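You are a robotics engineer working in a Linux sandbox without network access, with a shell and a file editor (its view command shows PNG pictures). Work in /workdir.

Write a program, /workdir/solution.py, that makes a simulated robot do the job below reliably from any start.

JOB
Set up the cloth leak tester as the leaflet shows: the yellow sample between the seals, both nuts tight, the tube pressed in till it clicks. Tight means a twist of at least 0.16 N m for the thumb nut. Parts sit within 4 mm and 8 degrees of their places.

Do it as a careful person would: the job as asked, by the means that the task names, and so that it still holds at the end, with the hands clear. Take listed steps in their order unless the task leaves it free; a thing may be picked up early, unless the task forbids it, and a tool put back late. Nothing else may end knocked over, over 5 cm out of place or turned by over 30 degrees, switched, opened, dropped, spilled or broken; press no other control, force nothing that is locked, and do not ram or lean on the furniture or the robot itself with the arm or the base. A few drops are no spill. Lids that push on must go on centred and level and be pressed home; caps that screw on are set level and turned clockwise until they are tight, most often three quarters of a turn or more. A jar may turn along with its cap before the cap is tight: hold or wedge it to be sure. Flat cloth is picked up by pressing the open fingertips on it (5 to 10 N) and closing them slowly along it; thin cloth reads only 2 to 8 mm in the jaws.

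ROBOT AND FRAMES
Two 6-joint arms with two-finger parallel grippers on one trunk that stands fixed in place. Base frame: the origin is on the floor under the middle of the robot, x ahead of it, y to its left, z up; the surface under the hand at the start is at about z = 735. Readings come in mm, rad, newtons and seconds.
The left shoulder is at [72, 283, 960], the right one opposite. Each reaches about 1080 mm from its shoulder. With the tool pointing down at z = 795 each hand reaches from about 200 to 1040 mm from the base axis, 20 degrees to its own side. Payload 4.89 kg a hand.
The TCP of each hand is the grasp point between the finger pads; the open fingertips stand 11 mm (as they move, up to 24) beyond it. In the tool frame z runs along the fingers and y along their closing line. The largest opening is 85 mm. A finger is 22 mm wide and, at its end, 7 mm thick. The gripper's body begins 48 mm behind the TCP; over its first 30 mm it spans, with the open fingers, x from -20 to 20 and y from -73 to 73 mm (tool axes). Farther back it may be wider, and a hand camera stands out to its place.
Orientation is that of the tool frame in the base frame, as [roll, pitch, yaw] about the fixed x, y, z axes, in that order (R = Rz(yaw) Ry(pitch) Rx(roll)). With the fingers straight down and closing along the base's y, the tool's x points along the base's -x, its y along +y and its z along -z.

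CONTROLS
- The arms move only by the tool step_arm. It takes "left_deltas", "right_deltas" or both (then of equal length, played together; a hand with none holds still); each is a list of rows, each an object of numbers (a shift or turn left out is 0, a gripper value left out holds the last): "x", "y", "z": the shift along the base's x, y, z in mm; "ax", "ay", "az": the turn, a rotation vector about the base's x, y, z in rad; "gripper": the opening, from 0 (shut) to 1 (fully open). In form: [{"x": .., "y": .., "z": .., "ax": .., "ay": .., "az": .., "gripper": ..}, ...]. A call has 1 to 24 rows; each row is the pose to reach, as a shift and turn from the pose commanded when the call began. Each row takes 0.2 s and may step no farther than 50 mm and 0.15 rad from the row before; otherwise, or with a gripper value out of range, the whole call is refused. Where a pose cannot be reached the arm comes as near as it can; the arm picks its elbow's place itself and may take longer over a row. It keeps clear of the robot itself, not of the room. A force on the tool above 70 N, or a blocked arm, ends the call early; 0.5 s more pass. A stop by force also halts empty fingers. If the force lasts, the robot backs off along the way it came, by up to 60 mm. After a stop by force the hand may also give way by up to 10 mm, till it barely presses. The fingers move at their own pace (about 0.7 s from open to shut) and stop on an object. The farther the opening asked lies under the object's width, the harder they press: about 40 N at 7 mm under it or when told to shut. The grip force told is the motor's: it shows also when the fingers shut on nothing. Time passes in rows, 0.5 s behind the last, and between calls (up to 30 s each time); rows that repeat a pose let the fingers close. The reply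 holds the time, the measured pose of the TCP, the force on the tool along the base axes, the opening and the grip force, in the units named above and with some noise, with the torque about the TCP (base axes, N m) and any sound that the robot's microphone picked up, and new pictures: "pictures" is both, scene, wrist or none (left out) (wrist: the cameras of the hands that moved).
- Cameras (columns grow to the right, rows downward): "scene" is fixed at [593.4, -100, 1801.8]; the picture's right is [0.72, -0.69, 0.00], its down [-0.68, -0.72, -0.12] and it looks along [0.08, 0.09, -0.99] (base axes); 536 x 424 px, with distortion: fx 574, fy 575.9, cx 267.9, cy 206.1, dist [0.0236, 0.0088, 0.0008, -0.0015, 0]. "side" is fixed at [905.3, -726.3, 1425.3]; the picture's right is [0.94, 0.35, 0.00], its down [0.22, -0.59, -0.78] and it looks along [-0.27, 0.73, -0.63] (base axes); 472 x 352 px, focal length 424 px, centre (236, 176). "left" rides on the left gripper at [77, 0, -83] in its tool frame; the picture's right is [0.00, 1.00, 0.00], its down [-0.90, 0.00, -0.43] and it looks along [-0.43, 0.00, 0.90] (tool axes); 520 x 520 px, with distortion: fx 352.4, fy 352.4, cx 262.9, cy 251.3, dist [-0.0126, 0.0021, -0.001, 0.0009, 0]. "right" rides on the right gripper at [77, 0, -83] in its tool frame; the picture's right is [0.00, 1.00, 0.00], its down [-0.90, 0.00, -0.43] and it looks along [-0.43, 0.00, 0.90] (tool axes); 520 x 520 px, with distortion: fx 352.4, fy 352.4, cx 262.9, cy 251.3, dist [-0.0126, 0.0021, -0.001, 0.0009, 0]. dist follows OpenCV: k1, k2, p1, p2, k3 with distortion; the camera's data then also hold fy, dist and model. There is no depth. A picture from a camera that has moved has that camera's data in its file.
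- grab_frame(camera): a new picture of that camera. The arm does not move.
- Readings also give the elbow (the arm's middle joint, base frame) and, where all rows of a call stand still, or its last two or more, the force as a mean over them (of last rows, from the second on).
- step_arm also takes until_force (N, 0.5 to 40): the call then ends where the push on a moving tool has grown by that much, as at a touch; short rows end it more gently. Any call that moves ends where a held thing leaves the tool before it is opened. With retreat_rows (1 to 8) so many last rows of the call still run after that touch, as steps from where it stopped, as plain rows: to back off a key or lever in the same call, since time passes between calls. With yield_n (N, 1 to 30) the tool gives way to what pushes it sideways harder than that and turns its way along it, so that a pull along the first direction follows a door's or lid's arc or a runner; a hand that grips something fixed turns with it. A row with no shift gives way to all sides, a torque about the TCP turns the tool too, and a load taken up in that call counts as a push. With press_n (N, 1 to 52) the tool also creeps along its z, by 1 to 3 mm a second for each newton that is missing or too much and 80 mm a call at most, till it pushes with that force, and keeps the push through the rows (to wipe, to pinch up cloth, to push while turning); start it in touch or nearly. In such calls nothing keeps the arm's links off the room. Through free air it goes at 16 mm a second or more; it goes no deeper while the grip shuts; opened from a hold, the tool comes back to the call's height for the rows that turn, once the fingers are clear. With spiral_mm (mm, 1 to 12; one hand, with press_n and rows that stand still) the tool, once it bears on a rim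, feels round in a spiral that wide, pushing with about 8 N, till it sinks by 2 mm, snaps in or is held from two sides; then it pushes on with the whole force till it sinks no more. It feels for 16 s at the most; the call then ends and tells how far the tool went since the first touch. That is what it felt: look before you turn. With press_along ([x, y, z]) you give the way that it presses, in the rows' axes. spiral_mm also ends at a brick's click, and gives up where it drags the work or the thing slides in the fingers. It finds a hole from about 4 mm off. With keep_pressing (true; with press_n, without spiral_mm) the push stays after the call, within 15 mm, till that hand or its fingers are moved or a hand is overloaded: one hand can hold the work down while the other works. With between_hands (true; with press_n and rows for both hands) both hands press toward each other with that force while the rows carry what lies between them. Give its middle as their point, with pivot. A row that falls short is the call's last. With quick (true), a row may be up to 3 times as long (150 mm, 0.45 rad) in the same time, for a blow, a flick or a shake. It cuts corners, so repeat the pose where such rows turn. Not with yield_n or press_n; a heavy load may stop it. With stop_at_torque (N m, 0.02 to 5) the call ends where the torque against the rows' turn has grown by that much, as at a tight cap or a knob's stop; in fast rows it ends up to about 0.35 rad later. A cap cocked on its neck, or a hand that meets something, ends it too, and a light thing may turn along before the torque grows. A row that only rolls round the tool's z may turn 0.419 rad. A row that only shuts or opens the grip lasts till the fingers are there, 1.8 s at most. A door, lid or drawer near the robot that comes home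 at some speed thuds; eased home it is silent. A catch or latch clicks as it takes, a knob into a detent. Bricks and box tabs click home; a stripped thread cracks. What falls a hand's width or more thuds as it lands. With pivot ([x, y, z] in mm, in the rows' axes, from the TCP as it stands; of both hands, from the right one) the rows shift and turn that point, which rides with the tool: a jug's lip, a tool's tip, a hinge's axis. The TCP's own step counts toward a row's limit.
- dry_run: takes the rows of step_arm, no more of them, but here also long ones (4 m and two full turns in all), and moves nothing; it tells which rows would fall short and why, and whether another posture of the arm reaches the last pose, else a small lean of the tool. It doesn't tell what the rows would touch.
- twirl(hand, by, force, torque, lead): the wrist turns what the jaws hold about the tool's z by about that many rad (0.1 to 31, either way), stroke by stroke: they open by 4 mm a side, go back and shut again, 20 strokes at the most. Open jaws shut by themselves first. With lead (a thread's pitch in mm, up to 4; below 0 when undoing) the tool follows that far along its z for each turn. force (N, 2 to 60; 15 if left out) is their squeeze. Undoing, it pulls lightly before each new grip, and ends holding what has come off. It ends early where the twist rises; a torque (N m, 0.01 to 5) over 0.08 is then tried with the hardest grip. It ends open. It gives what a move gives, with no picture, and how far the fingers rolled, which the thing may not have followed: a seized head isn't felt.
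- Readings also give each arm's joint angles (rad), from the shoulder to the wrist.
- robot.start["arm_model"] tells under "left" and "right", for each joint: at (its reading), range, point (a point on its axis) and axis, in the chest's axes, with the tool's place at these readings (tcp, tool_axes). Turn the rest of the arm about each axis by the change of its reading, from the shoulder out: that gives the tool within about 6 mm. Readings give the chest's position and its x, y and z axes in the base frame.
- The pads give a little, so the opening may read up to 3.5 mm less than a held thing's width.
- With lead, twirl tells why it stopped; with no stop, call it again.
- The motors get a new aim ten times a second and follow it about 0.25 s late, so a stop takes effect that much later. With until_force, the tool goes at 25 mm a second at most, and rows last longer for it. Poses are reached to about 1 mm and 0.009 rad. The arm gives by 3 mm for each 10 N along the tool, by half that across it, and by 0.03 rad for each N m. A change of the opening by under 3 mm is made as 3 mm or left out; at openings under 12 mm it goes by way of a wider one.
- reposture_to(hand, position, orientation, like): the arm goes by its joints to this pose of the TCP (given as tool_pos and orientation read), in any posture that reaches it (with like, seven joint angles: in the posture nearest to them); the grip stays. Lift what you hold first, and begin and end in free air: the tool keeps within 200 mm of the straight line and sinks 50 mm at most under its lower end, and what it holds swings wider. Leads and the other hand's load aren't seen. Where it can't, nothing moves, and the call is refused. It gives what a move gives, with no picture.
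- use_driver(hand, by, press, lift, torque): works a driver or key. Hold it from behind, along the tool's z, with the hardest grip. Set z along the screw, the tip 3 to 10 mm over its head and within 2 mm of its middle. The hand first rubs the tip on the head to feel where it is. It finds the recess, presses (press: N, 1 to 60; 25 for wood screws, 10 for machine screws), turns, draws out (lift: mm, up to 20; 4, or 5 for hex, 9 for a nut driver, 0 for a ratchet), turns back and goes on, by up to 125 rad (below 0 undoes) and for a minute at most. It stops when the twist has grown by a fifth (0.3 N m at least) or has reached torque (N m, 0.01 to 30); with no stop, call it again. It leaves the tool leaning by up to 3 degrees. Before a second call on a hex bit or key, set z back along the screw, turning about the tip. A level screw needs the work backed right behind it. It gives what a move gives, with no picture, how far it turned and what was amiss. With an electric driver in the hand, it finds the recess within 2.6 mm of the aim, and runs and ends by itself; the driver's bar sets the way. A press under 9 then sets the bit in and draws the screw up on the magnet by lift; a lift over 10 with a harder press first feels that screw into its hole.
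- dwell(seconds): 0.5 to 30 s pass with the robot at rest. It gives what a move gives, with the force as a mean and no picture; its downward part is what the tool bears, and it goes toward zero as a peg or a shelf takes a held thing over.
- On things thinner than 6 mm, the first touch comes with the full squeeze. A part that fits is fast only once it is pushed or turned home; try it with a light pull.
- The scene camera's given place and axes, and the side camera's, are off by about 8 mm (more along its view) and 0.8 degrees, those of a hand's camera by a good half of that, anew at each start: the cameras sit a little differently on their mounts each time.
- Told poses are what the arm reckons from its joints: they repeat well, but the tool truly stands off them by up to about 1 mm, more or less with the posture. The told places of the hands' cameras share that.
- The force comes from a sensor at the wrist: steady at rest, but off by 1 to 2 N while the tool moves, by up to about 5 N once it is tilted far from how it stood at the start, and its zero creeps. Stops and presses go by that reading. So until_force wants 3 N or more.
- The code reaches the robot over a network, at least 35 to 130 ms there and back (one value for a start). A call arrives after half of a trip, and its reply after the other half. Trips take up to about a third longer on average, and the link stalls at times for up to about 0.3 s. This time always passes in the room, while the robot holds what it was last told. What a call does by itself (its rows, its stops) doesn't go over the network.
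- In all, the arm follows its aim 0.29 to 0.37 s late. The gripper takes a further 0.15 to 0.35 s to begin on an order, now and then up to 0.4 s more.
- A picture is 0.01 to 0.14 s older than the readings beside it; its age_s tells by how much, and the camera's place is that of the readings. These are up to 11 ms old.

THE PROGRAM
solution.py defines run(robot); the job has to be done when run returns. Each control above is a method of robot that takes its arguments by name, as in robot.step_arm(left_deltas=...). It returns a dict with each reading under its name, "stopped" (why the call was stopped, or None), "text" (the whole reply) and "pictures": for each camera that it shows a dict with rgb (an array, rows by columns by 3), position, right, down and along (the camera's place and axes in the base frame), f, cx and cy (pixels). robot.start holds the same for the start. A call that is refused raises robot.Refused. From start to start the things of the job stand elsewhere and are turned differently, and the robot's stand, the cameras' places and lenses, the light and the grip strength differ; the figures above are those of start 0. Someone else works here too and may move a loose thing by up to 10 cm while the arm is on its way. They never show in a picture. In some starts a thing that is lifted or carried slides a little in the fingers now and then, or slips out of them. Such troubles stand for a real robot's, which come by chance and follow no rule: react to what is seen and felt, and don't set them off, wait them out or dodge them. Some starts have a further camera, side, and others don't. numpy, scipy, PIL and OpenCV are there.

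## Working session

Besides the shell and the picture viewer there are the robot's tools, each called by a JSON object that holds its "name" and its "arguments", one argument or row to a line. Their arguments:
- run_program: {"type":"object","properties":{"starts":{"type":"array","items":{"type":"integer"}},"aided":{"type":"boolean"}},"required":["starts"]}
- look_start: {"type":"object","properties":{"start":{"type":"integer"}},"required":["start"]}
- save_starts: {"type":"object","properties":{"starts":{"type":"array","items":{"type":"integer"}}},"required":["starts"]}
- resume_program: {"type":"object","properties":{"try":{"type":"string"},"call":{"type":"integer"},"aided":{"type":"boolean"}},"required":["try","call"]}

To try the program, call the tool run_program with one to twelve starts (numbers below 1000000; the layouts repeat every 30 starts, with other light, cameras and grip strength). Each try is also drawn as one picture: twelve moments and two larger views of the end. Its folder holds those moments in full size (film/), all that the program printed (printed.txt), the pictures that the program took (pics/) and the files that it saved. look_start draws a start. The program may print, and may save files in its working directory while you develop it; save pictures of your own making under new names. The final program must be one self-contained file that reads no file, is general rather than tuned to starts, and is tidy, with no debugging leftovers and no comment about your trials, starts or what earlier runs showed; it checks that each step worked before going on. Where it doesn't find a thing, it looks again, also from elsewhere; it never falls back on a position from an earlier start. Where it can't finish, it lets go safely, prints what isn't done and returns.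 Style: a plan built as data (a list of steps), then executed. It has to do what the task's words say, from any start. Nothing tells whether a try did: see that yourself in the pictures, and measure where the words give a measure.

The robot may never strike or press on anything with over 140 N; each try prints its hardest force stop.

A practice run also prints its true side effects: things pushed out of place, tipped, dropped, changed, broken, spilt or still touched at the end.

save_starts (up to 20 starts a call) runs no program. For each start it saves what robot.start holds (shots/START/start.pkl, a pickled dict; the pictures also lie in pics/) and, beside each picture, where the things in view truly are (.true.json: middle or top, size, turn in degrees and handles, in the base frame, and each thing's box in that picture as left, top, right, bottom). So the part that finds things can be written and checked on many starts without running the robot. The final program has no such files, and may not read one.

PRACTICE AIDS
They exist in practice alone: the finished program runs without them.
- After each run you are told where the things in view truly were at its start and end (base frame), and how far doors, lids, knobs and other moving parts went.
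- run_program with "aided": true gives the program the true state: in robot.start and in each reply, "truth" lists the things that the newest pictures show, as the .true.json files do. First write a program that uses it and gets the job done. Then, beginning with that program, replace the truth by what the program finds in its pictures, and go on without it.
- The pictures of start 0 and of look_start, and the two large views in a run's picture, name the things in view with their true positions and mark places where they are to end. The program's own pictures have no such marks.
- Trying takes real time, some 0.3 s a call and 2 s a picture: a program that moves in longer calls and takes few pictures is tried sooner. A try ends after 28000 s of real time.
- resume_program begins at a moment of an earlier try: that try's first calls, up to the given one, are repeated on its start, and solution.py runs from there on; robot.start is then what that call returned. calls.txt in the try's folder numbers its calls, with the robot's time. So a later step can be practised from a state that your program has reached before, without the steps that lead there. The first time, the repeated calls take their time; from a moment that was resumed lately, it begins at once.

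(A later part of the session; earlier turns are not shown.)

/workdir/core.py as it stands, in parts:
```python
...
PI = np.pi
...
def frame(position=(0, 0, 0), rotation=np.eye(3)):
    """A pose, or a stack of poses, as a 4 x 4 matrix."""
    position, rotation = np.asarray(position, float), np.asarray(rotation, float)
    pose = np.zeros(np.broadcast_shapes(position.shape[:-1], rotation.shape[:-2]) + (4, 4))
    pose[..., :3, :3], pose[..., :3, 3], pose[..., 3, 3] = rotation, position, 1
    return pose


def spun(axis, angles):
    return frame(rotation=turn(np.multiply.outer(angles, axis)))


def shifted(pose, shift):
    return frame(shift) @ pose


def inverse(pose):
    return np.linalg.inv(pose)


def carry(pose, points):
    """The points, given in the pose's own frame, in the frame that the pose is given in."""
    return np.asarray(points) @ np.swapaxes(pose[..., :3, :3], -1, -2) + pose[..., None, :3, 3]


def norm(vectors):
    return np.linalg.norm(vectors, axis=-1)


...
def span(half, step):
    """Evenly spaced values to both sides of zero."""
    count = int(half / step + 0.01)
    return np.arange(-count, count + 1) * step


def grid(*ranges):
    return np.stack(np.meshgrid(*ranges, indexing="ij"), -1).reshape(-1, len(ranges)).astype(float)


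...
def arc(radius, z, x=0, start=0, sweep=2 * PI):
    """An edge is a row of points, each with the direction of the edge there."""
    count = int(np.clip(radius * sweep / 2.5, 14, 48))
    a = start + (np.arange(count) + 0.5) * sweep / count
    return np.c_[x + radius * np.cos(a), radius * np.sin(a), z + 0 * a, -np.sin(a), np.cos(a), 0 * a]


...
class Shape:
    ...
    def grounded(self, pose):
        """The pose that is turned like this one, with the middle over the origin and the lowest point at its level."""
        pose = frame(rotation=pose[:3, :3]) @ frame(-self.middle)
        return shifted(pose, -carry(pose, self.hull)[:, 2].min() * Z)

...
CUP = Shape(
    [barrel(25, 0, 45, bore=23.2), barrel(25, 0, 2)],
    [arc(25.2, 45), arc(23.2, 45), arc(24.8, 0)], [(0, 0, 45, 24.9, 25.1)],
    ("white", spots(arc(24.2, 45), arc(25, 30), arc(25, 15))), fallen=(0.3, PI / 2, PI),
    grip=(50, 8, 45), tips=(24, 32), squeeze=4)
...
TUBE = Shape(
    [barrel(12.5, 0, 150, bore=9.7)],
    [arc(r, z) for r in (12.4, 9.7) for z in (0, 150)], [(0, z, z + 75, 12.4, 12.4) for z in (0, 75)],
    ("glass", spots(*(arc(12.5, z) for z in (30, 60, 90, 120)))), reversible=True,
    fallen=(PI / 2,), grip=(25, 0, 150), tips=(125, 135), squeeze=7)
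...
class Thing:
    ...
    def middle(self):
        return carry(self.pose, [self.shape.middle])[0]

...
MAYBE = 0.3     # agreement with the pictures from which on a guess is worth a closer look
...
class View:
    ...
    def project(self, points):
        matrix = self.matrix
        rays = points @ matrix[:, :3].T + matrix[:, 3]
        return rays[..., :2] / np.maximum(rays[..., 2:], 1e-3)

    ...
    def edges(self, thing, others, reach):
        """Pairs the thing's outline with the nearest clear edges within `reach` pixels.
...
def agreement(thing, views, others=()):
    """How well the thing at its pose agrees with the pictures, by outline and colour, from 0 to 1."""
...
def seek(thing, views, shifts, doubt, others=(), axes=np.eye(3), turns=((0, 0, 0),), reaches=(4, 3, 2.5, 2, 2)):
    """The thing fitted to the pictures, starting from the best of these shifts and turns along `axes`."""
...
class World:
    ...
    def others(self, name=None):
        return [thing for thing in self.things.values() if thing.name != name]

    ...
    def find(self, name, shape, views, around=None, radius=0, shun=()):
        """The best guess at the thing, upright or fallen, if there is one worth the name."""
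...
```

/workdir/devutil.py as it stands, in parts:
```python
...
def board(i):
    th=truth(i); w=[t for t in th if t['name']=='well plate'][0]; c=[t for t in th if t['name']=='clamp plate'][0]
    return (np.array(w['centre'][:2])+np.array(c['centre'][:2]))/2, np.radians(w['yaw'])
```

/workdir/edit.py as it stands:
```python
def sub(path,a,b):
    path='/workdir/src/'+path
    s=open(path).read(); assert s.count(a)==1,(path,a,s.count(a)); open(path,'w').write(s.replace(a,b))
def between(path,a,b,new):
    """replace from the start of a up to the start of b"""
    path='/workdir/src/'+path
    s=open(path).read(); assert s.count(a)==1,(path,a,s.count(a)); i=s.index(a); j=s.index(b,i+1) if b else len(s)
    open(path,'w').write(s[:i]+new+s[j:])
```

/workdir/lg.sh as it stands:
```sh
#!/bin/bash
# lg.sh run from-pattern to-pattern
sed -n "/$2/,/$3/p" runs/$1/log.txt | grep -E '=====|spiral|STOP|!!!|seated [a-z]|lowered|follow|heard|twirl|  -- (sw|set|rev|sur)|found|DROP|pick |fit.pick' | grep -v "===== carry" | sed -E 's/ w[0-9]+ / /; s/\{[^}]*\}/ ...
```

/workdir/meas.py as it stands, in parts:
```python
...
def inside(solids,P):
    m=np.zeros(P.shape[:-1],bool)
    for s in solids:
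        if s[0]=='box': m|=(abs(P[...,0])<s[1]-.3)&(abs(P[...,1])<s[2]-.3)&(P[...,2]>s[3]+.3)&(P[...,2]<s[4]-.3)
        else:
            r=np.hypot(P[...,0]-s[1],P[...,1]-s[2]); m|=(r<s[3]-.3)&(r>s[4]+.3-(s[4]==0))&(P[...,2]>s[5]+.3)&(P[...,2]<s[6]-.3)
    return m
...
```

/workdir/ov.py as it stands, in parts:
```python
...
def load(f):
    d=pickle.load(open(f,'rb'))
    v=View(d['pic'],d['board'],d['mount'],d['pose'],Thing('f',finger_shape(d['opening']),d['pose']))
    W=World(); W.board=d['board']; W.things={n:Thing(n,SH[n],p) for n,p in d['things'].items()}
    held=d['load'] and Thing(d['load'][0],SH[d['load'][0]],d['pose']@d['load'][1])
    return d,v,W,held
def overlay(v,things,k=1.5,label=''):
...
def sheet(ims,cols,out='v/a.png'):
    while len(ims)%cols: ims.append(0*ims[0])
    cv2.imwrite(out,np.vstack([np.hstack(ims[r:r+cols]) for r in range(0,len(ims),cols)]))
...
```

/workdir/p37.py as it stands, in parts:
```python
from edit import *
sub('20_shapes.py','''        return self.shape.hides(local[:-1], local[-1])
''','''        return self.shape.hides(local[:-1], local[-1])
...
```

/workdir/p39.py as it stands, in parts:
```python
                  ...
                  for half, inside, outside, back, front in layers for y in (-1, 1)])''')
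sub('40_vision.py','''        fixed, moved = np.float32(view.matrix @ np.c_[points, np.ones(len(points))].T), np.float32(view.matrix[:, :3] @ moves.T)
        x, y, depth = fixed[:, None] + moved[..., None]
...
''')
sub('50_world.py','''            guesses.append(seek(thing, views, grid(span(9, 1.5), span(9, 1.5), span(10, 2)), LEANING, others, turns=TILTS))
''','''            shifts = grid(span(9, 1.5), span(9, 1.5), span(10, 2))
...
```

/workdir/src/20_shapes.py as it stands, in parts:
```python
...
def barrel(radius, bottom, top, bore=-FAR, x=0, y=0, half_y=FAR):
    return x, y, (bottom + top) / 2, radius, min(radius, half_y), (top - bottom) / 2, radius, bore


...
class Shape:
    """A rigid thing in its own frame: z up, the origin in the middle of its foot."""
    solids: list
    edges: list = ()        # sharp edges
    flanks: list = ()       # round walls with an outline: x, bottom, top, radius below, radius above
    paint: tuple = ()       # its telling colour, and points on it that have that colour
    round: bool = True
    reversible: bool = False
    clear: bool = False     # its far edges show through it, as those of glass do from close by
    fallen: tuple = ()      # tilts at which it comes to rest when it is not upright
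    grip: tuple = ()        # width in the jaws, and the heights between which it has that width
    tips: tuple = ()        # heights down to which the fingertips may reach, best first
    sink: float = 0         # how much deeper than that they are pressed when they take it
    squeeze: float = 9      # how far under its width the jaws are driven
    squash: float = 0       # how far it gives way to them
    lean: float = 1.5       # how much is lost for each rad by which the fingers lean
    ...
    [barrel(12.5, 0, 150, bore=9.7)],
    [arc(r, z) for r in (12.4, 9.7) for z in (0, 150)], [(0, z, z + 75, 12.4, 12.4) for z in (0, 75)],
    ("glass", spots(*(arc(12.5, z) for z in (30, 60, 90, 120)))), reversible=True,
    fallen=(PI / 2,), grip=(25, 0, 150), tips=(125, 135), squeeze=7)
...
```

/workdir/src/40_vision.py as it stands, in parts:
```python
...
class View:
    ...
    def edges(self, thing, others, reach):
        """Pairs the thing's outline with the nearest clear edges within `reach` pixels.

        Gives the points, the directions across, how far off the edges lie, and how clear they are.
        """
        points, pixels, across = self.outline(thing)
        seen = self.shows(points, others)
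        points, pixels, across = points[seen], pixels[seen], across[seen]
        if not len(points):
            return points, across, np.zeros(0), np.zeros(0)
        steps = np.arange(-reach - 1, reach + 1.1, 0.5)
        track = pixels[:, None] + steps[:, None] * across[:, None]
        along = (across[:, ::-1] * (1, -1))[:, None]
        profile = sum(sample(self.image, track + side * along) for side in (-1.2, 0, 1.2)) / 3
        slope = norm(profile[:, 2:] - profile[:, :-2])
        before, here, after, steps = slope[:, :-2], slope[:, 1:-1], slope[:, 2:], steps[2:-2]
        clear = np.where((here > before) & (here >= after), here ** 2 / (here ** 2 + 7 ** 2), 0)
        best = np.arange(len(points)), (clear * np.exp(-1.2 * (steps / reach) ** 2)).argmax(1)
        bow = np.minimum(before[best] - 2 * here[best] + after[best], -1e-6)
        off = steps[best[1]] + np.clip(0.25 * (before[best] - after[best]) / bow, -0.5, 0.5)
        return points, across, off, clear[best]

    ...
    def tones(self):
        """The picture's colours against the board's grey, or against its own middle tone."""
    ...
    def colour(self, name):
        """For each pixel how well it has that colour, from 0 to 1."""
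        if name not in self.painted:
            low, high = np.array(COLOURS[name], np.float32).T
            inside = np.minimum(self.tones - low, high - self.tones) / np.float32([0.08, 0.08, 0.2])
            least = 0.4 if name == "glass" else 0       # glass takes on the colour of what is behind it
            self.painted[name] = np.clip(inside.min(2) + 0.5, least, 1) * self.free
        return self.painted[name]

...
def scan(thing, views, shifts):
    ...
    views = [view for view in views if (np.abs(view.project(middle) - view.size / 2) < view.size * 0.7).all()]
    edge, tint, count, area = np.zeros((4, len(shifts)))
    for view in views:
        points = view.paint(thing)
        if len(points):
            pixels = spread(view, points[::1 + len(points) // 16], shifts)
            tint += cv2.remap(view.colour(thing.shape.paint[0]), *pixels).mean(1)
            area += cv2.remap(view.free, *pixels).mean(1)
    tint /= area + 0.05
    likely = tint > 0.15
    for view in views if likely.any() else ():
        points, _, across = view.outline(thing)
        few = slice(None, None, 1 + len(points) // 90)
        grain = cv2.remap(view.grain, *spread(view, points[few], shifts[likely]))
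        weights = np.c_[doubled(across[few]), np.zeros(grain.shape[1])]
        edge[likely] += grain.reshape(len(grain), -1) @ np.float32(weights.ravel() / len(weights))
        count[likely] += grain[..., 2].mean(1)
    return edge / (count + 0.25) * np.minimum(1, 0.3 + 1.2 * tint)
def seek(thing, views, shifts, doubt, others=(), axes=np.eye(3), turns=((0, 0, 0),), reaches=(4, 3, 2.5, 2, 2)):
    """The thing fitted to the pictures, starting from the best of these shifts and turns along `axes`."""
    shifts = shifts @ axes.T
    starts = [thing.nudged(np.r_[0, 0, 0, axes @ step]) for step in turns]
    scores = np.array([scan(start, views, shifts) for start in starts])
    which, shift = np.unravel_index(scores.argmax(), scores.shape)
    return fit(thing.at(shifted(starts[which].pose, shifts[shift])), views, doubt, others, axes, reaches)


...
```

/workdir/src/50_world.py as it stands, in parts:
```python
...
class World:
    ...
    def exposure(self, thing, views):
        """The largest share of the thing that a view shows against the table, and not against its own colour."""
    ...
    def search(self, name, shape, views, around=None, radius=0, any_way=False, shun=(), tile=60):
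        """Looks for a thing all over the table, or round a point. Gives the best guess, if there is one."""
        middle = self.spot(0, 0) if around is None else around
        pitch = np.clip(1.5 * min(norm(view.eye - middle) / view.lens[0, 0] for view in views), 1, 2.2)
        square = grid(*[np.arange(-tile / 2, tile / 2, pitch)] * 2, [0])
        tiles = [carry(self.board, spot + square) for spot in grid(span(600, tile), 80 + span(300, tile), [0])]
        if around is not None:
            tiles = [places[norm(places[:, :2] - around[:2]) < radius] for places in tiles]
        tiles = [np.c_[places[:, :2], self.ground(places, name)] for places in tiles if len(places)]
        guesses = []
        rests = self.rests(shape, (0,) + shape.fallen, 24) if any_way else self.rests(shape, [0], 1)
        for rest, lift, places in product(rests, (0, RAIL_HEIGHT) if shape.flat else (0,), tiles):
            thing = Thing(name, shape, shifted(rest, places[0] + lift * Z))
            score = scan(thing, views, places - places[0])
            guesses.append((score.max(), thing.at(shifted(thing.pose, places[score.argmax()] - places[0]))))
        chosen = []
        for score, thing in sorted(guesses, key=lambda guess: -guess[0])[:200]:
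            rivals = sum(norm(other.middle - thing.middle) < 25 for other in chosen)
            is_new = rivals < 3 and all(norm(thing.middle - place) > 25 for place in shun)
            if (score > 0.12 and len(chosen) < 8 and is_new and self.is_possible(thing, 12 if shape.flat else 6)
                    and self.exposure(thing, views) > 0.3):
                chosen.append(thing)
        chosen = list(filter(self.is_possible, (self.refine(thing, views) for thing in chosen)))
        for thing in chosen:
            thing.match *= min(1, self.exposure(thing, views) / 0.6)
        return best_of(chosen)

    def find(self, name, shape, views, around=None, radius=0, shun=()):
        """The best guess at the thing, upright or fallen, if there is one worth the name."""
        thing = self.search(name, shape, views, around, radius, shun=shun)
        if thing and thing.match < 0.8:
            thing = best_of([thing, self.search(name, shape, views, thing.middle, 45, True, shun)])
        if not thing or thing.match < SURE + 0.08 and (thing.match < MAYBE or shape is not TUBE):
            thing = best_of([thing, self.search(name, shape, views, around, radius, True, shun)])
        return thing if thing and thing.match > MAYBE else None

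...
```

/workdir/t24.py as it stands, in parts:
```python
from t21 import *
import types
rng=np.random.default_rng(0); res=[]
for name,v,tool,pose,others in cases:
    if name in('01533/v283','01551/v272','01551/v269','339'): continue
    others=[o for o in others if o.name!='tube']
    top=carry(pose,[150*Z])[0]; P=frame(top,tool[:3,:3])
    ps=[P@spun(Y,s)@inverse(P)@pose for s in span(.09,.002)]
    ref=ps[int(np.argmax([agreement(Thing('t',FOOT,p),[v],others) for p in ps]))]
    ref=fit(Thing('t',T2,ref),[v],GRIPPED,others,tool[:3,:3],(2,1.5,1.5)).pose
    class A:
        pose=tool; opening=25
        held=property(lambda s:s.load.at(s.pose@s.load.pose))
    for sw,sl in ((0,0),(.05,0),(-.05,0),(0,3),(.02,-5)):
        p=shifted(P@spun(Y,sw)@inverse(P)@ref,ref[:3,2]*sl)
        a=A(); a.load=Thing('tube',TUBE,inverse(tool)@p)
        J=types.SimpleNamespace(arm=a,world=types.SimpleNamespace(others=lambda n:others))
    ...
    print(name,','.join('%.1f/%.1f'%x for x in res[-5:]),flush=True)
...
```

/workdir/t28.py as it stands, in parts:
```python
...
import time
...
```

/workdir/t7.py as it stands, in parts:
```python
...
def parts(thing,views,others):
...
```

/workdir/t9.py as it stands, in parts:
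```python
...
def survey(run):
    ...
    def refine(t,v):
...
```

View /workdir/v/a.png

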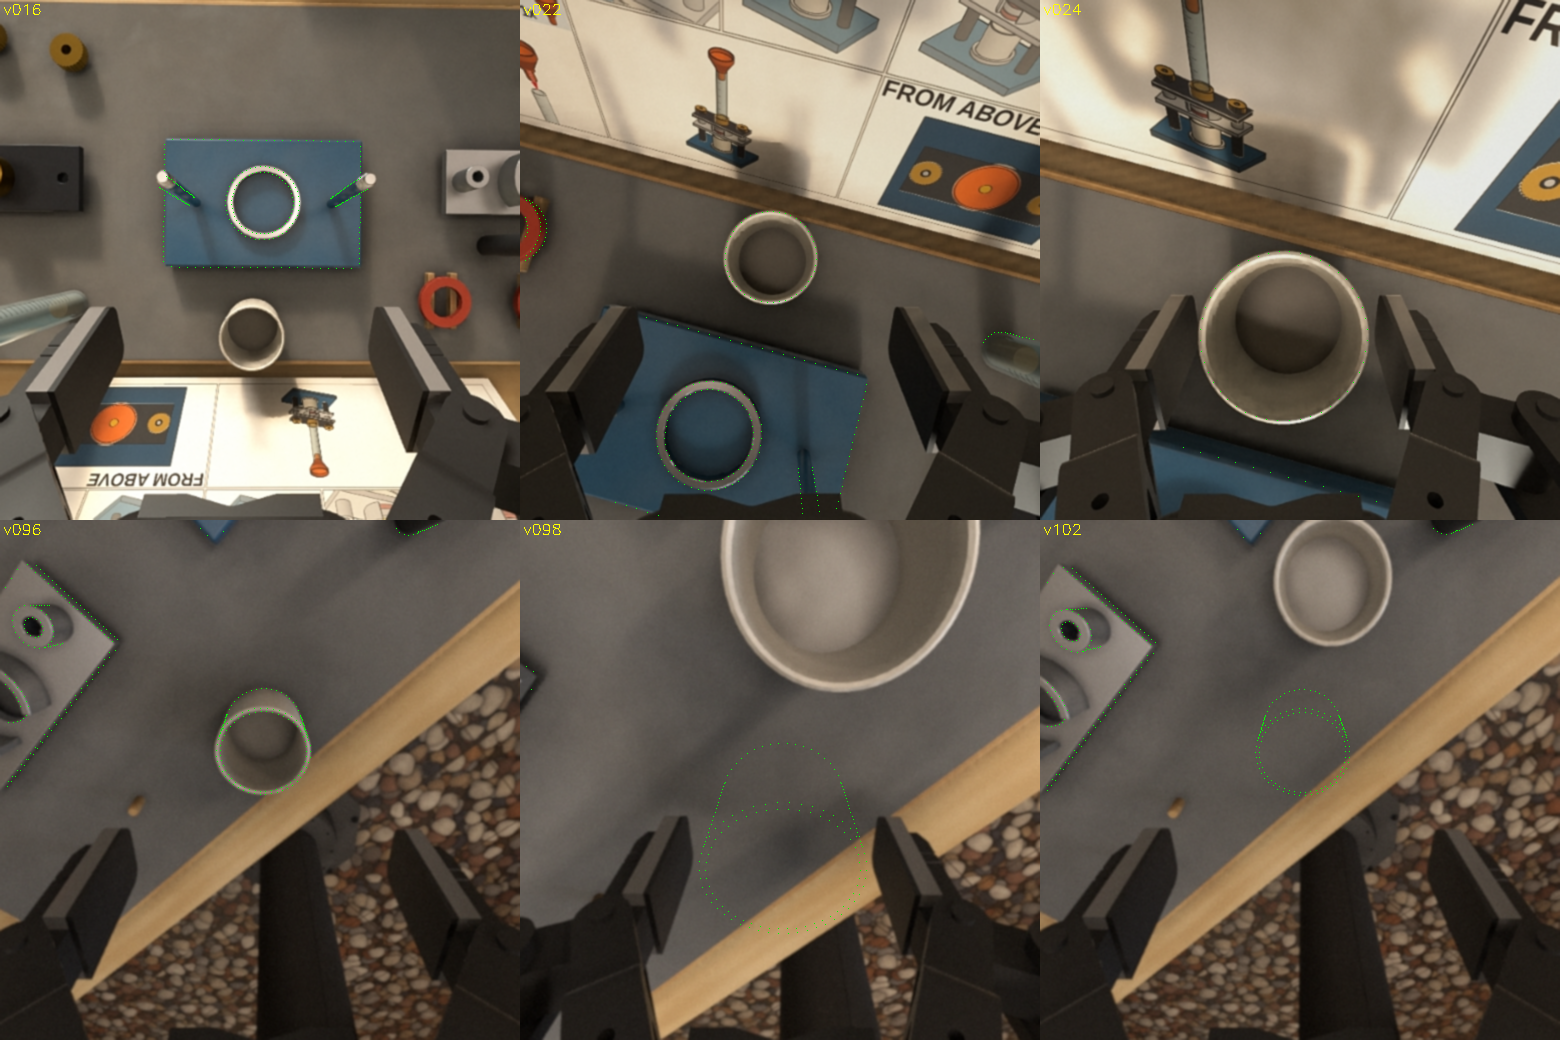

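```bash
cd /workdir && export OMP_NUM_THREADS=1; grep -h "follow cup" runs/01[3-7]*/log.txt | grep -v "tilt [0-9]$" | sort | uniq | head; cat > t31.py <<'EOF'
from t9 import *
from dataclasses import replace
CUP2=replace(CUP,edges=CUP.edges+[arc(23.2,2)])
for run in sorted(glob.glob('runs/020*')+glob.glob('runs/017*')):
    try: views,W,d=survey(run[5:])
    except Exception as e: print(run,e); continue
    c=W.things['cup']; o=W.others('cup'); out=''
    for S in (CUP,CUP2):
        for tl in (0,PI):
            t=Thing('cup',S,shifted(S.grounded(spun(Y,tl)),np.r_[c.middle[:2],c.middle[2]-22.5]))
            out+=' %.2f'%W.refine(t,views).match
    print(run,out,flush=True)
EOF
python3 t31.py; grep -n -A9 "look_closely put tube" runs/020_start145/log.txt | grep pictures | cut -d' ' -f1 | head -6 | tr '\n' ' '
```

```text
   follow cup 0.79 [ 310.69 -255.02  764.3 ] tilt 17
   follow cup 0.87 [-141.  -184.9   20.1] tilt 16
   follow cup 0.92 [ 614.33 -176.36  763.86] tilt 16
runs/017_start63  0.90 0.80 0.84 0.80
runs/017_start64  0.90 0.76 0.87 0.76
runs/017_start66  0.87 0.83 0.83 0.83
runs/017_start72  0.82 0.78 0.75 0.78
runs/017_start77  0.84 0.71 0.82 0.71
runs/017_start85  0.88 0.78 0.83 0.78
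runs/020_start100  0.87 0.86 0.83 0.86
runs/020_start121  0.78 0.80 0.75 0.80
runs/020_start132  0.87 0.82 0.81 0.82
runs/020_start145  0.80 0.71 0.75 0.71
38-30 40-32 43-35 57-45 60-48 63-51 
```

```bash
cd /workdir && export OMP_NUM_THREADS=1; cat > t32.py <<'EOF'
from t7 import *
ims=[];raw=[]
L=[load(f'runs/020_start145/v{c:03d}.pkl') for c in (30,32,35,45,48,51)]
W=L[0][2]; t=W.refine(Thing('tube',TUBE,W.board@frame((170,110,0))),[x[1] for x in L]); print(t.match)
for d,v,_,_ in L:
    p=v.project(t.middle).round().astype(int); print('%.2f'%agreement(t,[v],W.others('tube')),*parts(t,[v],W.others('tube')))
    P,across,off,clear=v.edges(t,W.others('tube'),2)
    k=1.7; im=cv2.resize(np.clip(v.image[:,:,::-1],0,255).astype(np.uint8),None,fx=k,fy=k,interpolation=cv2.INTER_CUBIC); r=im.copy()
    for q,c,o in zip(v.project(P),clear,off):
        h=min(1.5*c,1)*np.exp(-(o/1.5)**2); cv2.circle(im,tuple(np.round((q+.5)*k-.5).astype(int)),1,(0,int(255*h),int(255*(1-h))),-1)
    cut=lambda a:cv2.getRectSubPix(a,(260,360),tuple(map(float,p*k)))
    ims.append(cut(im)); raw.append(cut(r))
sheet(raw+ims,6)
EOF
python3 t32.py
```

```text
0.5012474345508617
0.50 hit 0.52 clear 0.59 n 168 tint 0.77 [-0.15 -0.07 -0.01 -0.05 -0.01  0.03  0.02  0.11  0.37]
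0.49 hit 0.51 clear 0.59 n 166 tint 0.50 [-0.04 -0.02 -0.01 -0.01  0.    0.03 -0.12 -0.01  0.05]
0.45 hit 0.49 clear 0.60 n 168 tint 0.47 [-0.13 -0.05  0.1  -0.03  0.02  0.15 -0.17 -0.1  -0.01]
0.47 hit 0.50 clear 0.68 n 168 tint 0.77 [-0.17 -0.07 -0.01 -0.07 -0.03  0.03 -0.02  0.12  0.28]
0.46 hit 0.51 clear 0.51 n 172 tint 0.44 [-0.04 -0.03 -0.02 -0.02 -0.    0.   -0.18 -0.14 -0.06]
0.47 hit 0.49 clear 0.50 n 168 tint 0.74 [-0.14 -0.07  0.1  -0.04  0.    0.21 -0.01  0.09  0.33]
```

View /workdir/v/a.png

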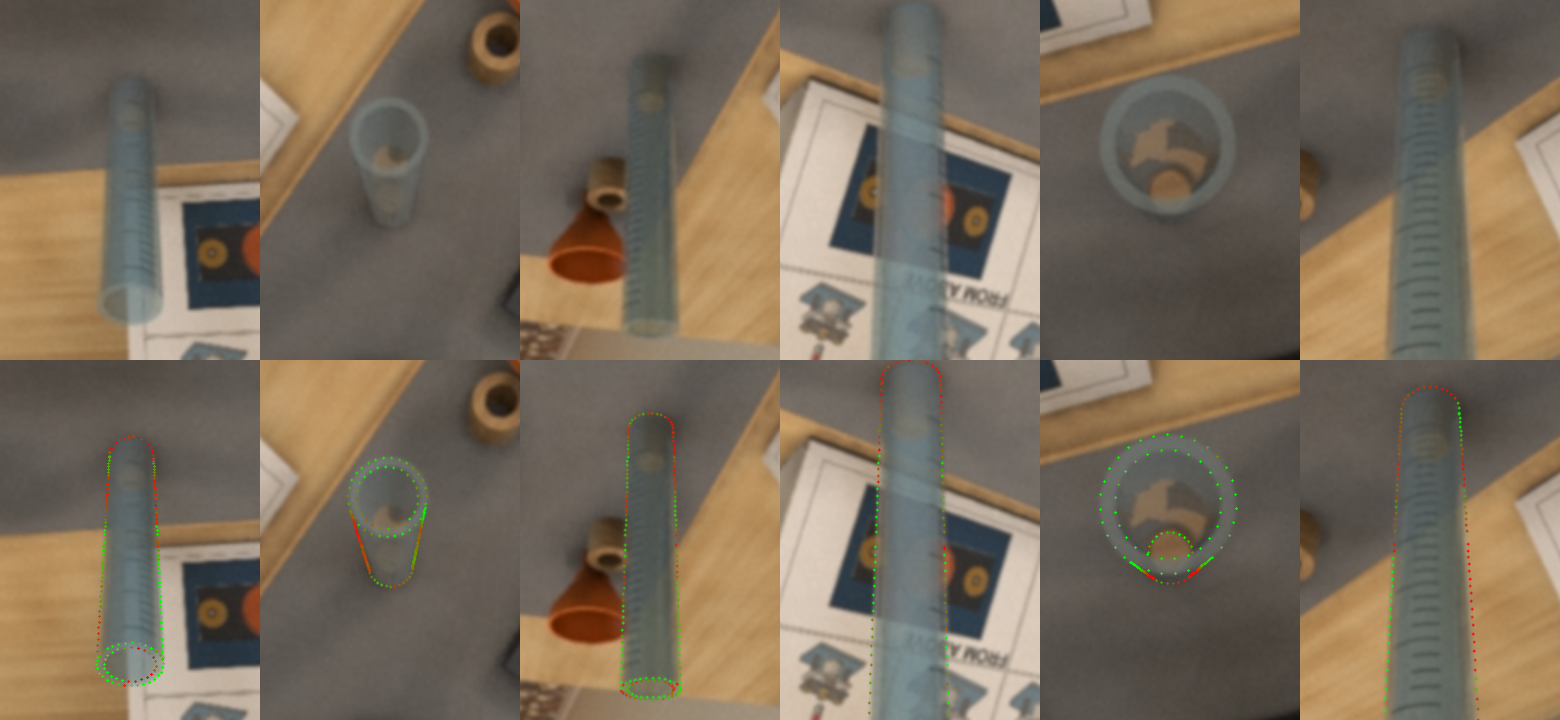

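```bash
cd /workdir && cat > p40.py <<'EOF'
from edit import *
sub('20_shapes.py','''    round: bool = True
''','''    contrast: float = 7     # the step in grey levels from which on its edges count as clear
    round: bool = True
''')
sub('40_vision.py','here ** 2 / (here ** 2 + 7 ** 2)','here ** 2 / (here ** 2 + thing.shape.contrast ** 2)')
sub('40_vision.py','''    tint /= area + 0.05
''','''    tint = (tint + 0.02) / (area + 0.05)
''')
sub('40_vision.py','''for start in starts])
    which''','''for start in starts]) - 1e-5 * norm(shifts)
    which''')
sub('50_world.py','''            thing.match *= min(1, self.exposure(thing, views) / 0.6)
''','''            thing.match *= min(1, self.exposure(thing, views) / 0.6)
            thing.match -= 0.1 * (thing.tilt > 3)       # overturned, it shows only some of its upright edges
''')
EOF
python3 p40.py; python3 build.py; export OMP_NUM_THREADS=1; cat > t33.py <<'EOF'
from t9 import *
for run in ('020_start145','020_start121','020_start132','015_start46','015_start48','017_start63'):
    views,W,d=survey(run); W.things.pop('tube',None); out=''; t0=time.time()
    for c in (7,4,2.5):
        TUBE.contrast=c
        t=W.refine(Thing('tube',TUBE,W.board@frame((170,110,0))),views)
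        W.things['x']=Thing('x',Shape([barrel(16,0,150)],paint=('any',None)),t.pose)
        f=W.search('tube',TUBE,views,any_way=True); W.things.pop('x')
        out+=' | %.2f false %s'%(t.match,f and '%.2f'%f.match)
    print(run,out,'%.0fs'%(time.time()-t0),flush=True)
EOF
timeout 550 python3 t33.py
```

```text
020_start145  | 0.43 false 0.49 | 0.50 false 0.54 | 0.54 false 0.54 84s
020_start121  | 0.70 false 0.50 | 0.71 false 0.53 | 0.71 false 0.57 82s
020_start132  | 0.54 false 0.58 | 0.58 false 0.59 | 0.60 false 0.59 80s
015_start46  | 0.53 false 0.53 | 0.61 false 0.54 | 0.64 false 0.54 81s
015_start48  | 0.53 false 0.49 | 0.59 false 0.53 | 0.60 false 0.55 92s
017_start63  | 0.61 false 0.47 | 0.65 false 0.52 | 0.66 false 0.51 101s
```

```bash
cd /workdir && export OMP_NUM_THREADS=1; cat > t34.py <<'EOF'
from t9 import *
import pickle
ims=[]; keep=[]
TUBE.contrast=4
for run in ('020_start145','020_start121','020_start132','015_start46','015_start48','017_start63'):
    views,W,d=survey(run); W.things.pop('tube',None)
    t=W.refine(Thing('tube',TUBE,W.board@frame((170,110,0))),views)
    W.things['x']=Thing('x',Shape([barrel(16,0,150)],paint=('any',None)),t.pose)
    f=W.search('tube',TUBE,views,any_way=True); W.things.pop('x'); keep.append((run,t.pose,f.pose))
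    print(run,'true',parts(t,views,W.others()),'\n    false',carry(inverse(W.board),[f.middle])[0].round(),parts(f,views,W.others()),flush=True)
    v=min(views,key=lambda v:norm(v.project(f.middle)-260)); ims.append(overlay(v,[f],1,run))
sheet(ims,3); pickle.dump(keep,open('v/falsetubes.pkl','wb'))
EOF
timeout 550 python3 t34.py
```

```text
020_start145 true ('hit 0.51 clear 0.71 n 362 tint 0.65', array([-0.14, -0.06,  0.01, -0.05, -0.01,  0.08, -0.09,  0.02,  0.22])) 
    false [284. 365.   4.] ('hit 0.63 clear 0.68 n 337 tint 0.40', array([0.04, 0.16, 0.18, 0.09, 0.31, 0.35, 0.08, 0.16, 0.24]))
020_start121 true ('hit 0.72 clear 0.94 n 381 tint 0.77', array([-0.13, -0.08, -0.04, -0.05, -0.02,  0.02,  0.17,  0.48,  0.66])) 
    false [309. 358.  10.] ('hit 0.62 clear 0.76 n 336 tint 0.40', array([0.04, 0.16, 0.17, 0.11, 0.33, 0.35, 0.29, 0.38, 0.51]))
020_start132 true ('hit 0.59 clear 0.85 n 487 tint 0.62', array([-0.12, -0.04,  0.01, -0.03,  0.01,  0.1 , -0.1 , -0.01,  0.13])) 
    false [305. 365.   4.] ('hit 0.68 clear 0.79 n 327 tint 0.40', array([0.06, 0.15, 0.17, 0.1 , 0.29, 0.33, 0.06, 0.16, 0.23]))
015_start46 true ('hit 0.63 clear 0.78 n 393 tint 0.63', array([-0.13, -0.06, -0.02, -0.04, -0.01,  0.06, -0.1 , -0.03,  0.08])) 
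    false [-285.  376.    2.] ('hit 0.63 clear 0.75 n 312 tint 0.40', array([0.08, 0.15, 0.17, 0.15, 0.31, 0.34, 0.07, 0.18, 0.24]))
015_start48 true ('hit 0.60 clear 0.82 n 348 tint 0.53', array([-0.12, -0.04,  0.  ,  0.  ,  0.03,  0.1 , -0.14, -0.06,  0.08])) 
    false [-377. -141.   75.] ('hit 0.62 clear 0.73 n 210 tint 0.39', array([ 0.01,  0.03,  0.04,  0.03,  0.05,  0.08, -0.13, -0.04,  0.24]))
017_start63 true ('hit 0.66 clear 0.85 n 387 tint 0.78', array([-0.15, -0.08, -0.02, -0.05, -0.01,  0.05, -0.05,  0.12,  0.28])) 
    false [-331.  165.   17.] ('hit 0.60 clear 0.65 n 311 tint 0.40', array([0.15, 0.17, 0.18, 0.22, 0.33, 0.35, 0.12, 0.24, 0.33]))
```

View /workdir/v/a.png

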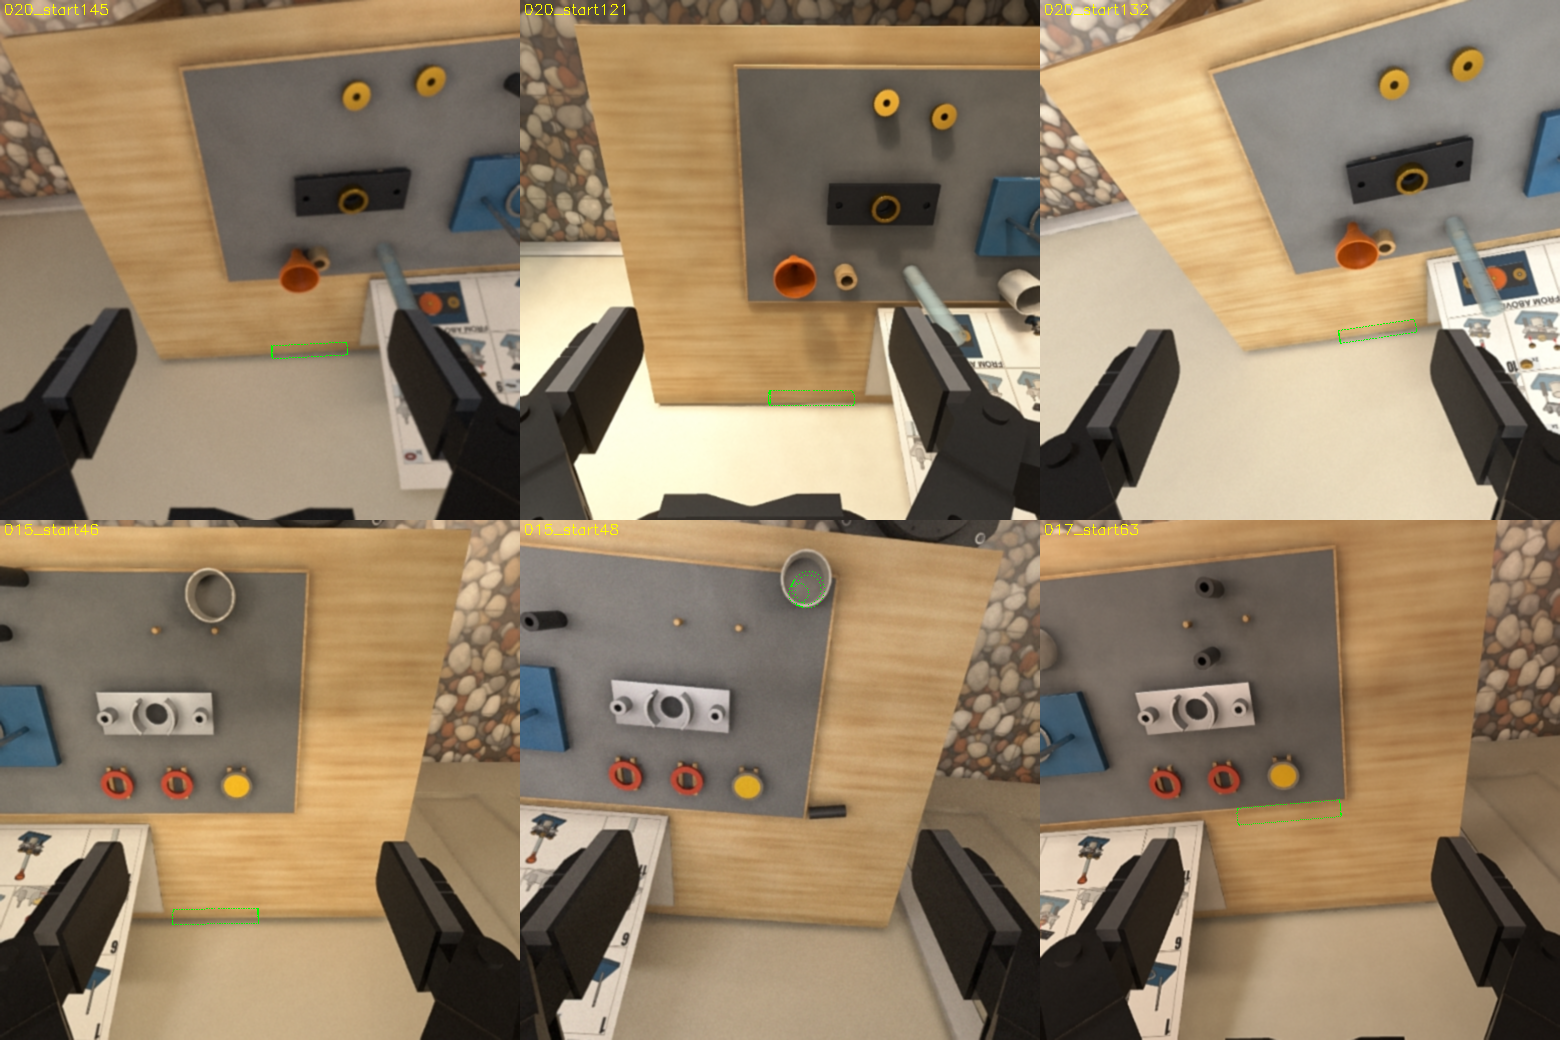

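```bash
cd /workdir && cat > p41.py <<'EOF'
from edit import *
between('40_vision.py','            least = 0.4 if name == "glass"','        return self.painted[name]','''            share = inside.min(2) + 0.5
            if name == "glass":     # it takes on the colour of what is behind it, but shows as a bluer stripe
                redness = cv2.GaussianBlur(self.tones[..., 0], (0, 0), 2)
                stripe = cv2.morphologyEx(redness, cv2.MORPH_BLACKHAT, np.ones((51, 51), np.uint8))
                share = np.maximum(np.maximum(share, 0.1), (stripe - 0.025) / 0.04)
            self.painted[name] = np.clip(share, 0, 1) * self.free
''')
sub('20_shapes.py','for z in (30, 60, 90, 120)))), reversible=True,','for z in (30, 60, 90, 120)))), contrast=4, reversible=True,')
EOF
python3 p41.py; python3 build.py; export OMP_NUM_THREADS=1; cat > t35.py <<'EOF'
from t9 import *
import pickle
ims=[]
for run,tp,fp in pickle.load(open('v/falsetubes.pkl','rb')):
    views,W,d=survey(run); W.things.pop('tube',None)
    t,f=Thing('tube',TUBE,tp),Thing('tube',TUBE,fp)
    print(run,'true %.2f'%agreement(t,views,W.others()),parts(t,views,W.others())[0],'| false %.2f'%agreement(f,views,W.others()),parts(f,views,W.others())[0])
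    v=min(views,key=lambda v:norm(v.project(t.middle)-260)); ims.append(cv2.resize(np.dstack([v.colour('glass')*255]*3).astype(np.uint8),None,fx=.5,fy=.5))
for run,calls in (('020_start145',(30,32,35,45,48,51)),):
    L=[load(f'runs/{run}/v{c:03d}.pkl') for c in calls]
    W=L[0][2]; t=W.refine(Thing('tube',TUBE,W.board@frame((170,110,0))),[x[1] for x in L]); print(t.match)
    for d,v,_,_ in L:
        print('%.2f'%agreement(t,[v],W.others('tube')),parts(t,[v],W.others('tube'))[0]); ims.append(cv2.resize(np.dstack([v.colour('glass')*255]*3).astype(np.uint8),None,fx=.5,fy=.5))
sheet(ims,6)
EOF
python3 t35.py; python3 t24.py | tail -1
```

```text
020_start145 true 0.50 hit 0.51 clear 0.71 n 362 tint 0.91 | false 0.33 hit 0.63 clear 0.68 n 337 tint 0.10
020_start121 true 0.71 hit 0.72 clear 0.94 n 381 tint 0.89 | false 0.32 hit 0.62 clear 0.76 n 336 tint 0.10
020_start132 true 0.58 hit 0.59 clear 0.85 n 487 tint 0.83 | false 0.36 hit 0.68 clear 0.79 n 327 tint 0.10
015_start46 true 0.61 hit 0.63 clear 0.78 n 393 tint 0.84 | false 0.33 hit 0.63 clear 0.75 n 312 tint 0.10
015_start48 true 0.59 hit 0.60 clear 0.82 n 348 tint 0.75 | false 0.43 hit 0.62 clear 0.73 n 210 tint 0.25
017_start63 true 0.65 hit 0.66 clear 0.85 n 387 tint 0.91 | false 0.42 hit 0.60 clear 0.65 n 311 tint 0.26
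0.5709746994722334
0.58 hit 0.61 clear 0.73 n 168 tint 0.80
0.51 hit 0.57 clear 0.79 n 166 tint 0.45
0.53 hit 0.56 clear 0.76 n 168 tint 0.78
0.55 hit 0.57 clear 0.81 n 168 tint 0.81
0.49 hit 0.54 clear 0.67 n 172 tint 0.46
0.58 hit 0.60 clear 0.68 n 168 tint 0.77
[1.   0.8  0.8  0.96 0.76] [1.   0.88 0.96 0.76 0.72]
```

View /workdir/v/a.png

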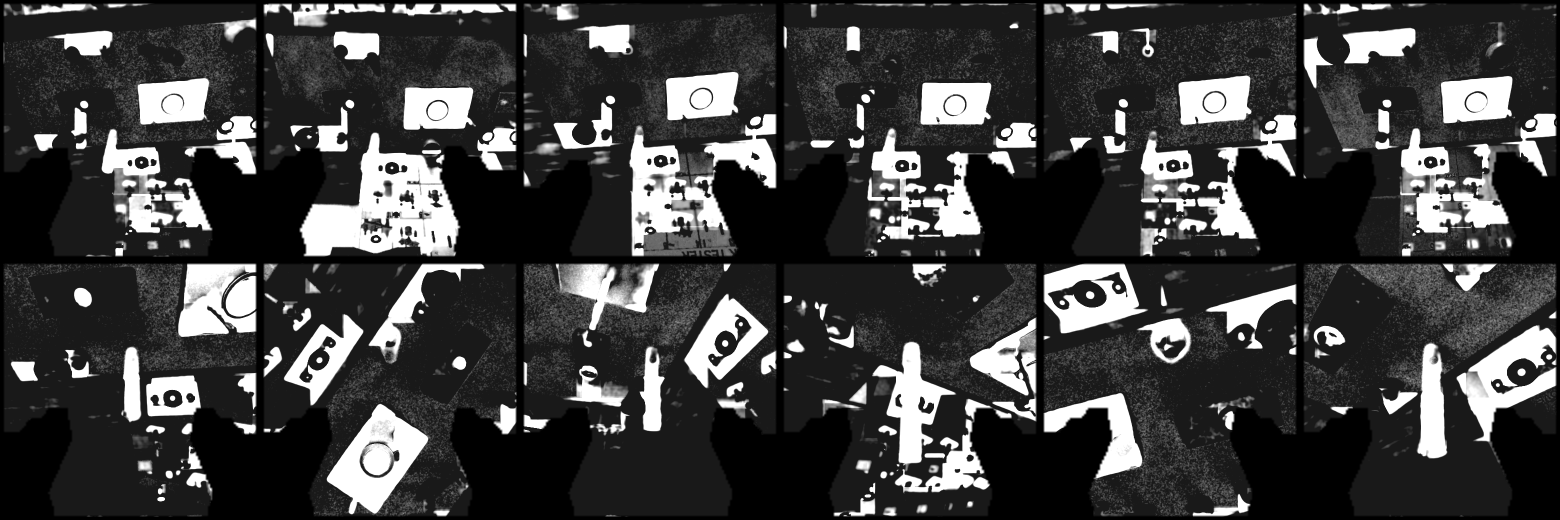

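```bash
cd /workdir && export OMP_NUM_THREADS=1; cat > t36.py <<'EOF'
from t9 import *
from dataclasses import replace
sets=[]
for run in ('020_start145','020_start132','015_start46','015_start48'):
    views,W,d=survey(run); sets.append((views,W))
L=[load(f'runs/020_start145/v{c:03d}.pkl') for c in (30,32,35,45,48,51)]; sets+=[([x[1] for x in L[:3]],L[0][2]),([x[1] for x in L[3:]],L[0][2])]
for r in (11.6,12,12.4,12.8):
    S=replace(TUBE,flanks=[(0,z,z+75,r,r) for z in (0,75)])
    print(r,' '.join('%.2f'%W.refine(Thing('tube',S,W.board@frame((170,110,0))),views).match for views,W in sets))
for lab,S in (('nofoot',replace(TUBE,edges=[arc(r,150) for r in (12.4,9.7)])),('noinner',replace(TUBE,edges=[arc(12.4,z) for z in (0,150)])),('c2.5',replace(TUBE,contrast=2.5))):
    print(lab,' '.join('%.2f'%W.refine(Thing('tube',S,W.board@frame((170,110,0))),views).match for views,W in sets))
EOF
python3 t36.py
```

```text
11.6 0.46 0.56 0.55 0.53 0.62 0.67
12 0.46 0.56 0.55 0.53 0.62 0.67
12.4 0.50 0.58 0.61 0.59 0.59 0.56
12.8 0.43 0.55 0.55 0.55 0.52 0.52
nofoot 0.53 0.61 0.64 0.59 0.61 0.58
noinner 0.50 0.60 0.62 0.61 0.58 0.53
c2.5 0.54 0.60 0.64 0.60 0.62 0.59
```

```bash
cd /workdir && cat > p42.py <<'EOF'
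from edit import *
sub('20_shapes.py','contrast=4, reversible','contrast=3, reversible')
sub('20_shapes.py','(0, z, z + 75, 12.4, 12.4)','(0, z, z + 75, 12.25, 12.25)')
sub('50_world.py',' and (thing.match < MAYBE or shape is not TUBE):',':')
EOF
python3 p42.py; python3 build.py; export OMP_NUM_THREADS=1; sed -i 's/for c in (7,4,2.5):/for c in (3,):/' t33.py; sed -i "s/f and '%.2f'%f.match)/f and ('%.2f'%f.match,carry(inverse(W.board),[f.middle])[0].round(),round(f.tilt,1)))/" t33.py; timeout 500 python3 t33.py; python3 t24.py | tail -1; python3 t28.py 017_start63 tube 557,559,562 130
```

```text
020_start145  | 0.55 false ('0.41', array([-337.,  137.,   12.]), np.float64(1.6)) 25s
020_start121  | 0.72 false ('0.48', array([ 351., -188.,   17.]), np.float64(1.0)) 27s
020_start132  | 0.60 false ('0.45', array([-10., -25.,  27.]), np.float64(1.6)) 26s
015_start46  | 0.65 false ('0.42', array([-10., -24.,  27.]), np.float64(1.6)) 25s
015_start48  | 0.61 false ('0.42', array([-341.,  139.,   12.]), np.float64(1.6)) 27s
017_start63  | 0.66 false ('0.42', array([-339.,  139.,   12.]), np.float64(1.6)) 25s
[0.96 0.76 0.8  0.92 0.76] [1.   0.92 0.96 0.8  0.8 ]
017_start63 [557, 559, 562] ('0.76', array([ 83.47, 134.43,  12.02]), '90') 8s
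```

```bash
cd /workdir && export OMP_NUM_THREADS=1; cat > t37.py <<'EOF'
from t9 import *
views,W,d=survey('020_start121'); c=W.things.pop('cup'); t=W.find('cup',CUP,views); print(t.match,t.tilt)
for n in (22,24):
    d,v,_,_=load(f'runs/020_start121/v{n:03d}.pkl')
    for x in (t,c):
        r=seek(x,[v],grid(span(5, 0.5), span(5, 0.5), [0]),(2, 2, 0.6, 0.004, 0.004, 0.03),W.others()); print(n,'%.2f'%r.match,r.middle-x.middle,parts(r,[v],W.others()))
EOF
python3 t37.py; ./lg.sh 020_start132 "^board" "put sleeve 2" 140 | head -40; grep "^board" runs/020_start132/log.txt
```

```text
0.786786488112933 0.001971492822080026
22 0.82 [-0.01  0.13  0.73] ('hit 0.89 clear 0.98 n 96 tint 1.00', array([-0.01,  0.01,  0.02,  0.02,  0.03,  0.04,  0.74,  0.8 ,  0.99]))
22 0.69 [ 0.34  0.02 -0.21] None
24 0.80 [0.3  0.04 1.02] ('hit 0.87 clear 0.86 n 96 tint 0.92', array([-0.04,  0.01,  0.03, -0.01,  0.02,  0.06,  0.33,  0.69,  0.95]))
24 0.72 [ 0.2  -0.01  0.51] None
 found 0.64 [170.5 110. 75. ] tilt 0
 -- survey
 found 0.59 [170.2 110.2 75.2] tilt 0
 follow cup 0.82 [-140.8 -184.6 17.3] tilt 17
 fit[pick_up] cup 0.83 tool deg [-0. -0.3 0.7]
58 t198 12r err [0.3 0.4 5.9] z 806.0 w 50.4 16.2 STOP row 12: force 
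 lowered to [ 0.83 0.46 15.8 ]
 seated cup 0.81 [-0.6 0.7]
!!! Trouble: there is no way to take the sleeve 1
 found 0.88 [-289.1 -141.4 27.2] tilt 0
 follow sleeve 1 0.90 [-289.1 -141.4 27.3] tilt 0
 fit[pick_up] sleeve 1 0.88 tool deg [ 0. -0.1 -0. ]
85 t300 16r err [0.3 0.2 6.6] z 826.0 w 17.6 38.0 STOP row 15: force 
 lowered to [-57.93 0.29 15.45]
 seated sleeve 1 0.85 [-0.8 0.1]
board [ 845.18 -145.89  744.62] mount [-1.95 -5.01  2.53] base:0.00 well plate:0.82 clamp plate:0.86 funnel:0.76 cup:0.87 tube:0.54 sleeve 1:0.92 sleeve 2:0.83 hoop:0.64 nut 1:0.85 nut 2:0.81 seal 1:0.79 seal 2:0.77
```

```bash
cd /workdir && export OMP_NUM_THREADS=1; grep -n -B8 -A16 "no way to take" runs/020_start132/log.txt | grep -E "pictures|!!!" | cut -c1-30 | tr '\n' ' '; cat > t38.py <<'EOF'
from t7 import *
fs=sorted(glob.glob('runs/020_start132/v0[3-7]*.pkl'))
last={}
for f in fs:
    d,v,W,h=load(f)
    for n in ('sleeve 1','sleeve 2','well plate'):
        t=W.things.get(n); s=t and str(carry(inverse(W.board),[t.middle])[0].round(1))+' %.0f'%np.degrees(t.tilt)
        if last.get(n)!=s: print(f[-8:],n,s); last[n]=s
EOF
python3 t38.py
```

```text
80-61 t203 w327 1r {'pictures' 85:!!! Trouble: there is no wa 93-65 t244 w387 1r {'pictures' 95-67 t250 w392 1r {'pictures' 98-70 t259 w399 1r {'pictures' 101-72 t263 w403 1r {'pictures v030.pkl sleeve 1 [-188.9 -116.4   27.2] 0
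v030.pkl sleeve 2 [-194.7 -116.1   26.2] 12
v030.pkl well plate [-229.9   -0.7   22.2] 0
v065.pkl sleeve 1 None
v072.pkl sleeve 1 [-289.1 -141.4   27.2] 0
v074.pkl sleeve 1 [-289.1 -141.4   27.3] 0
```

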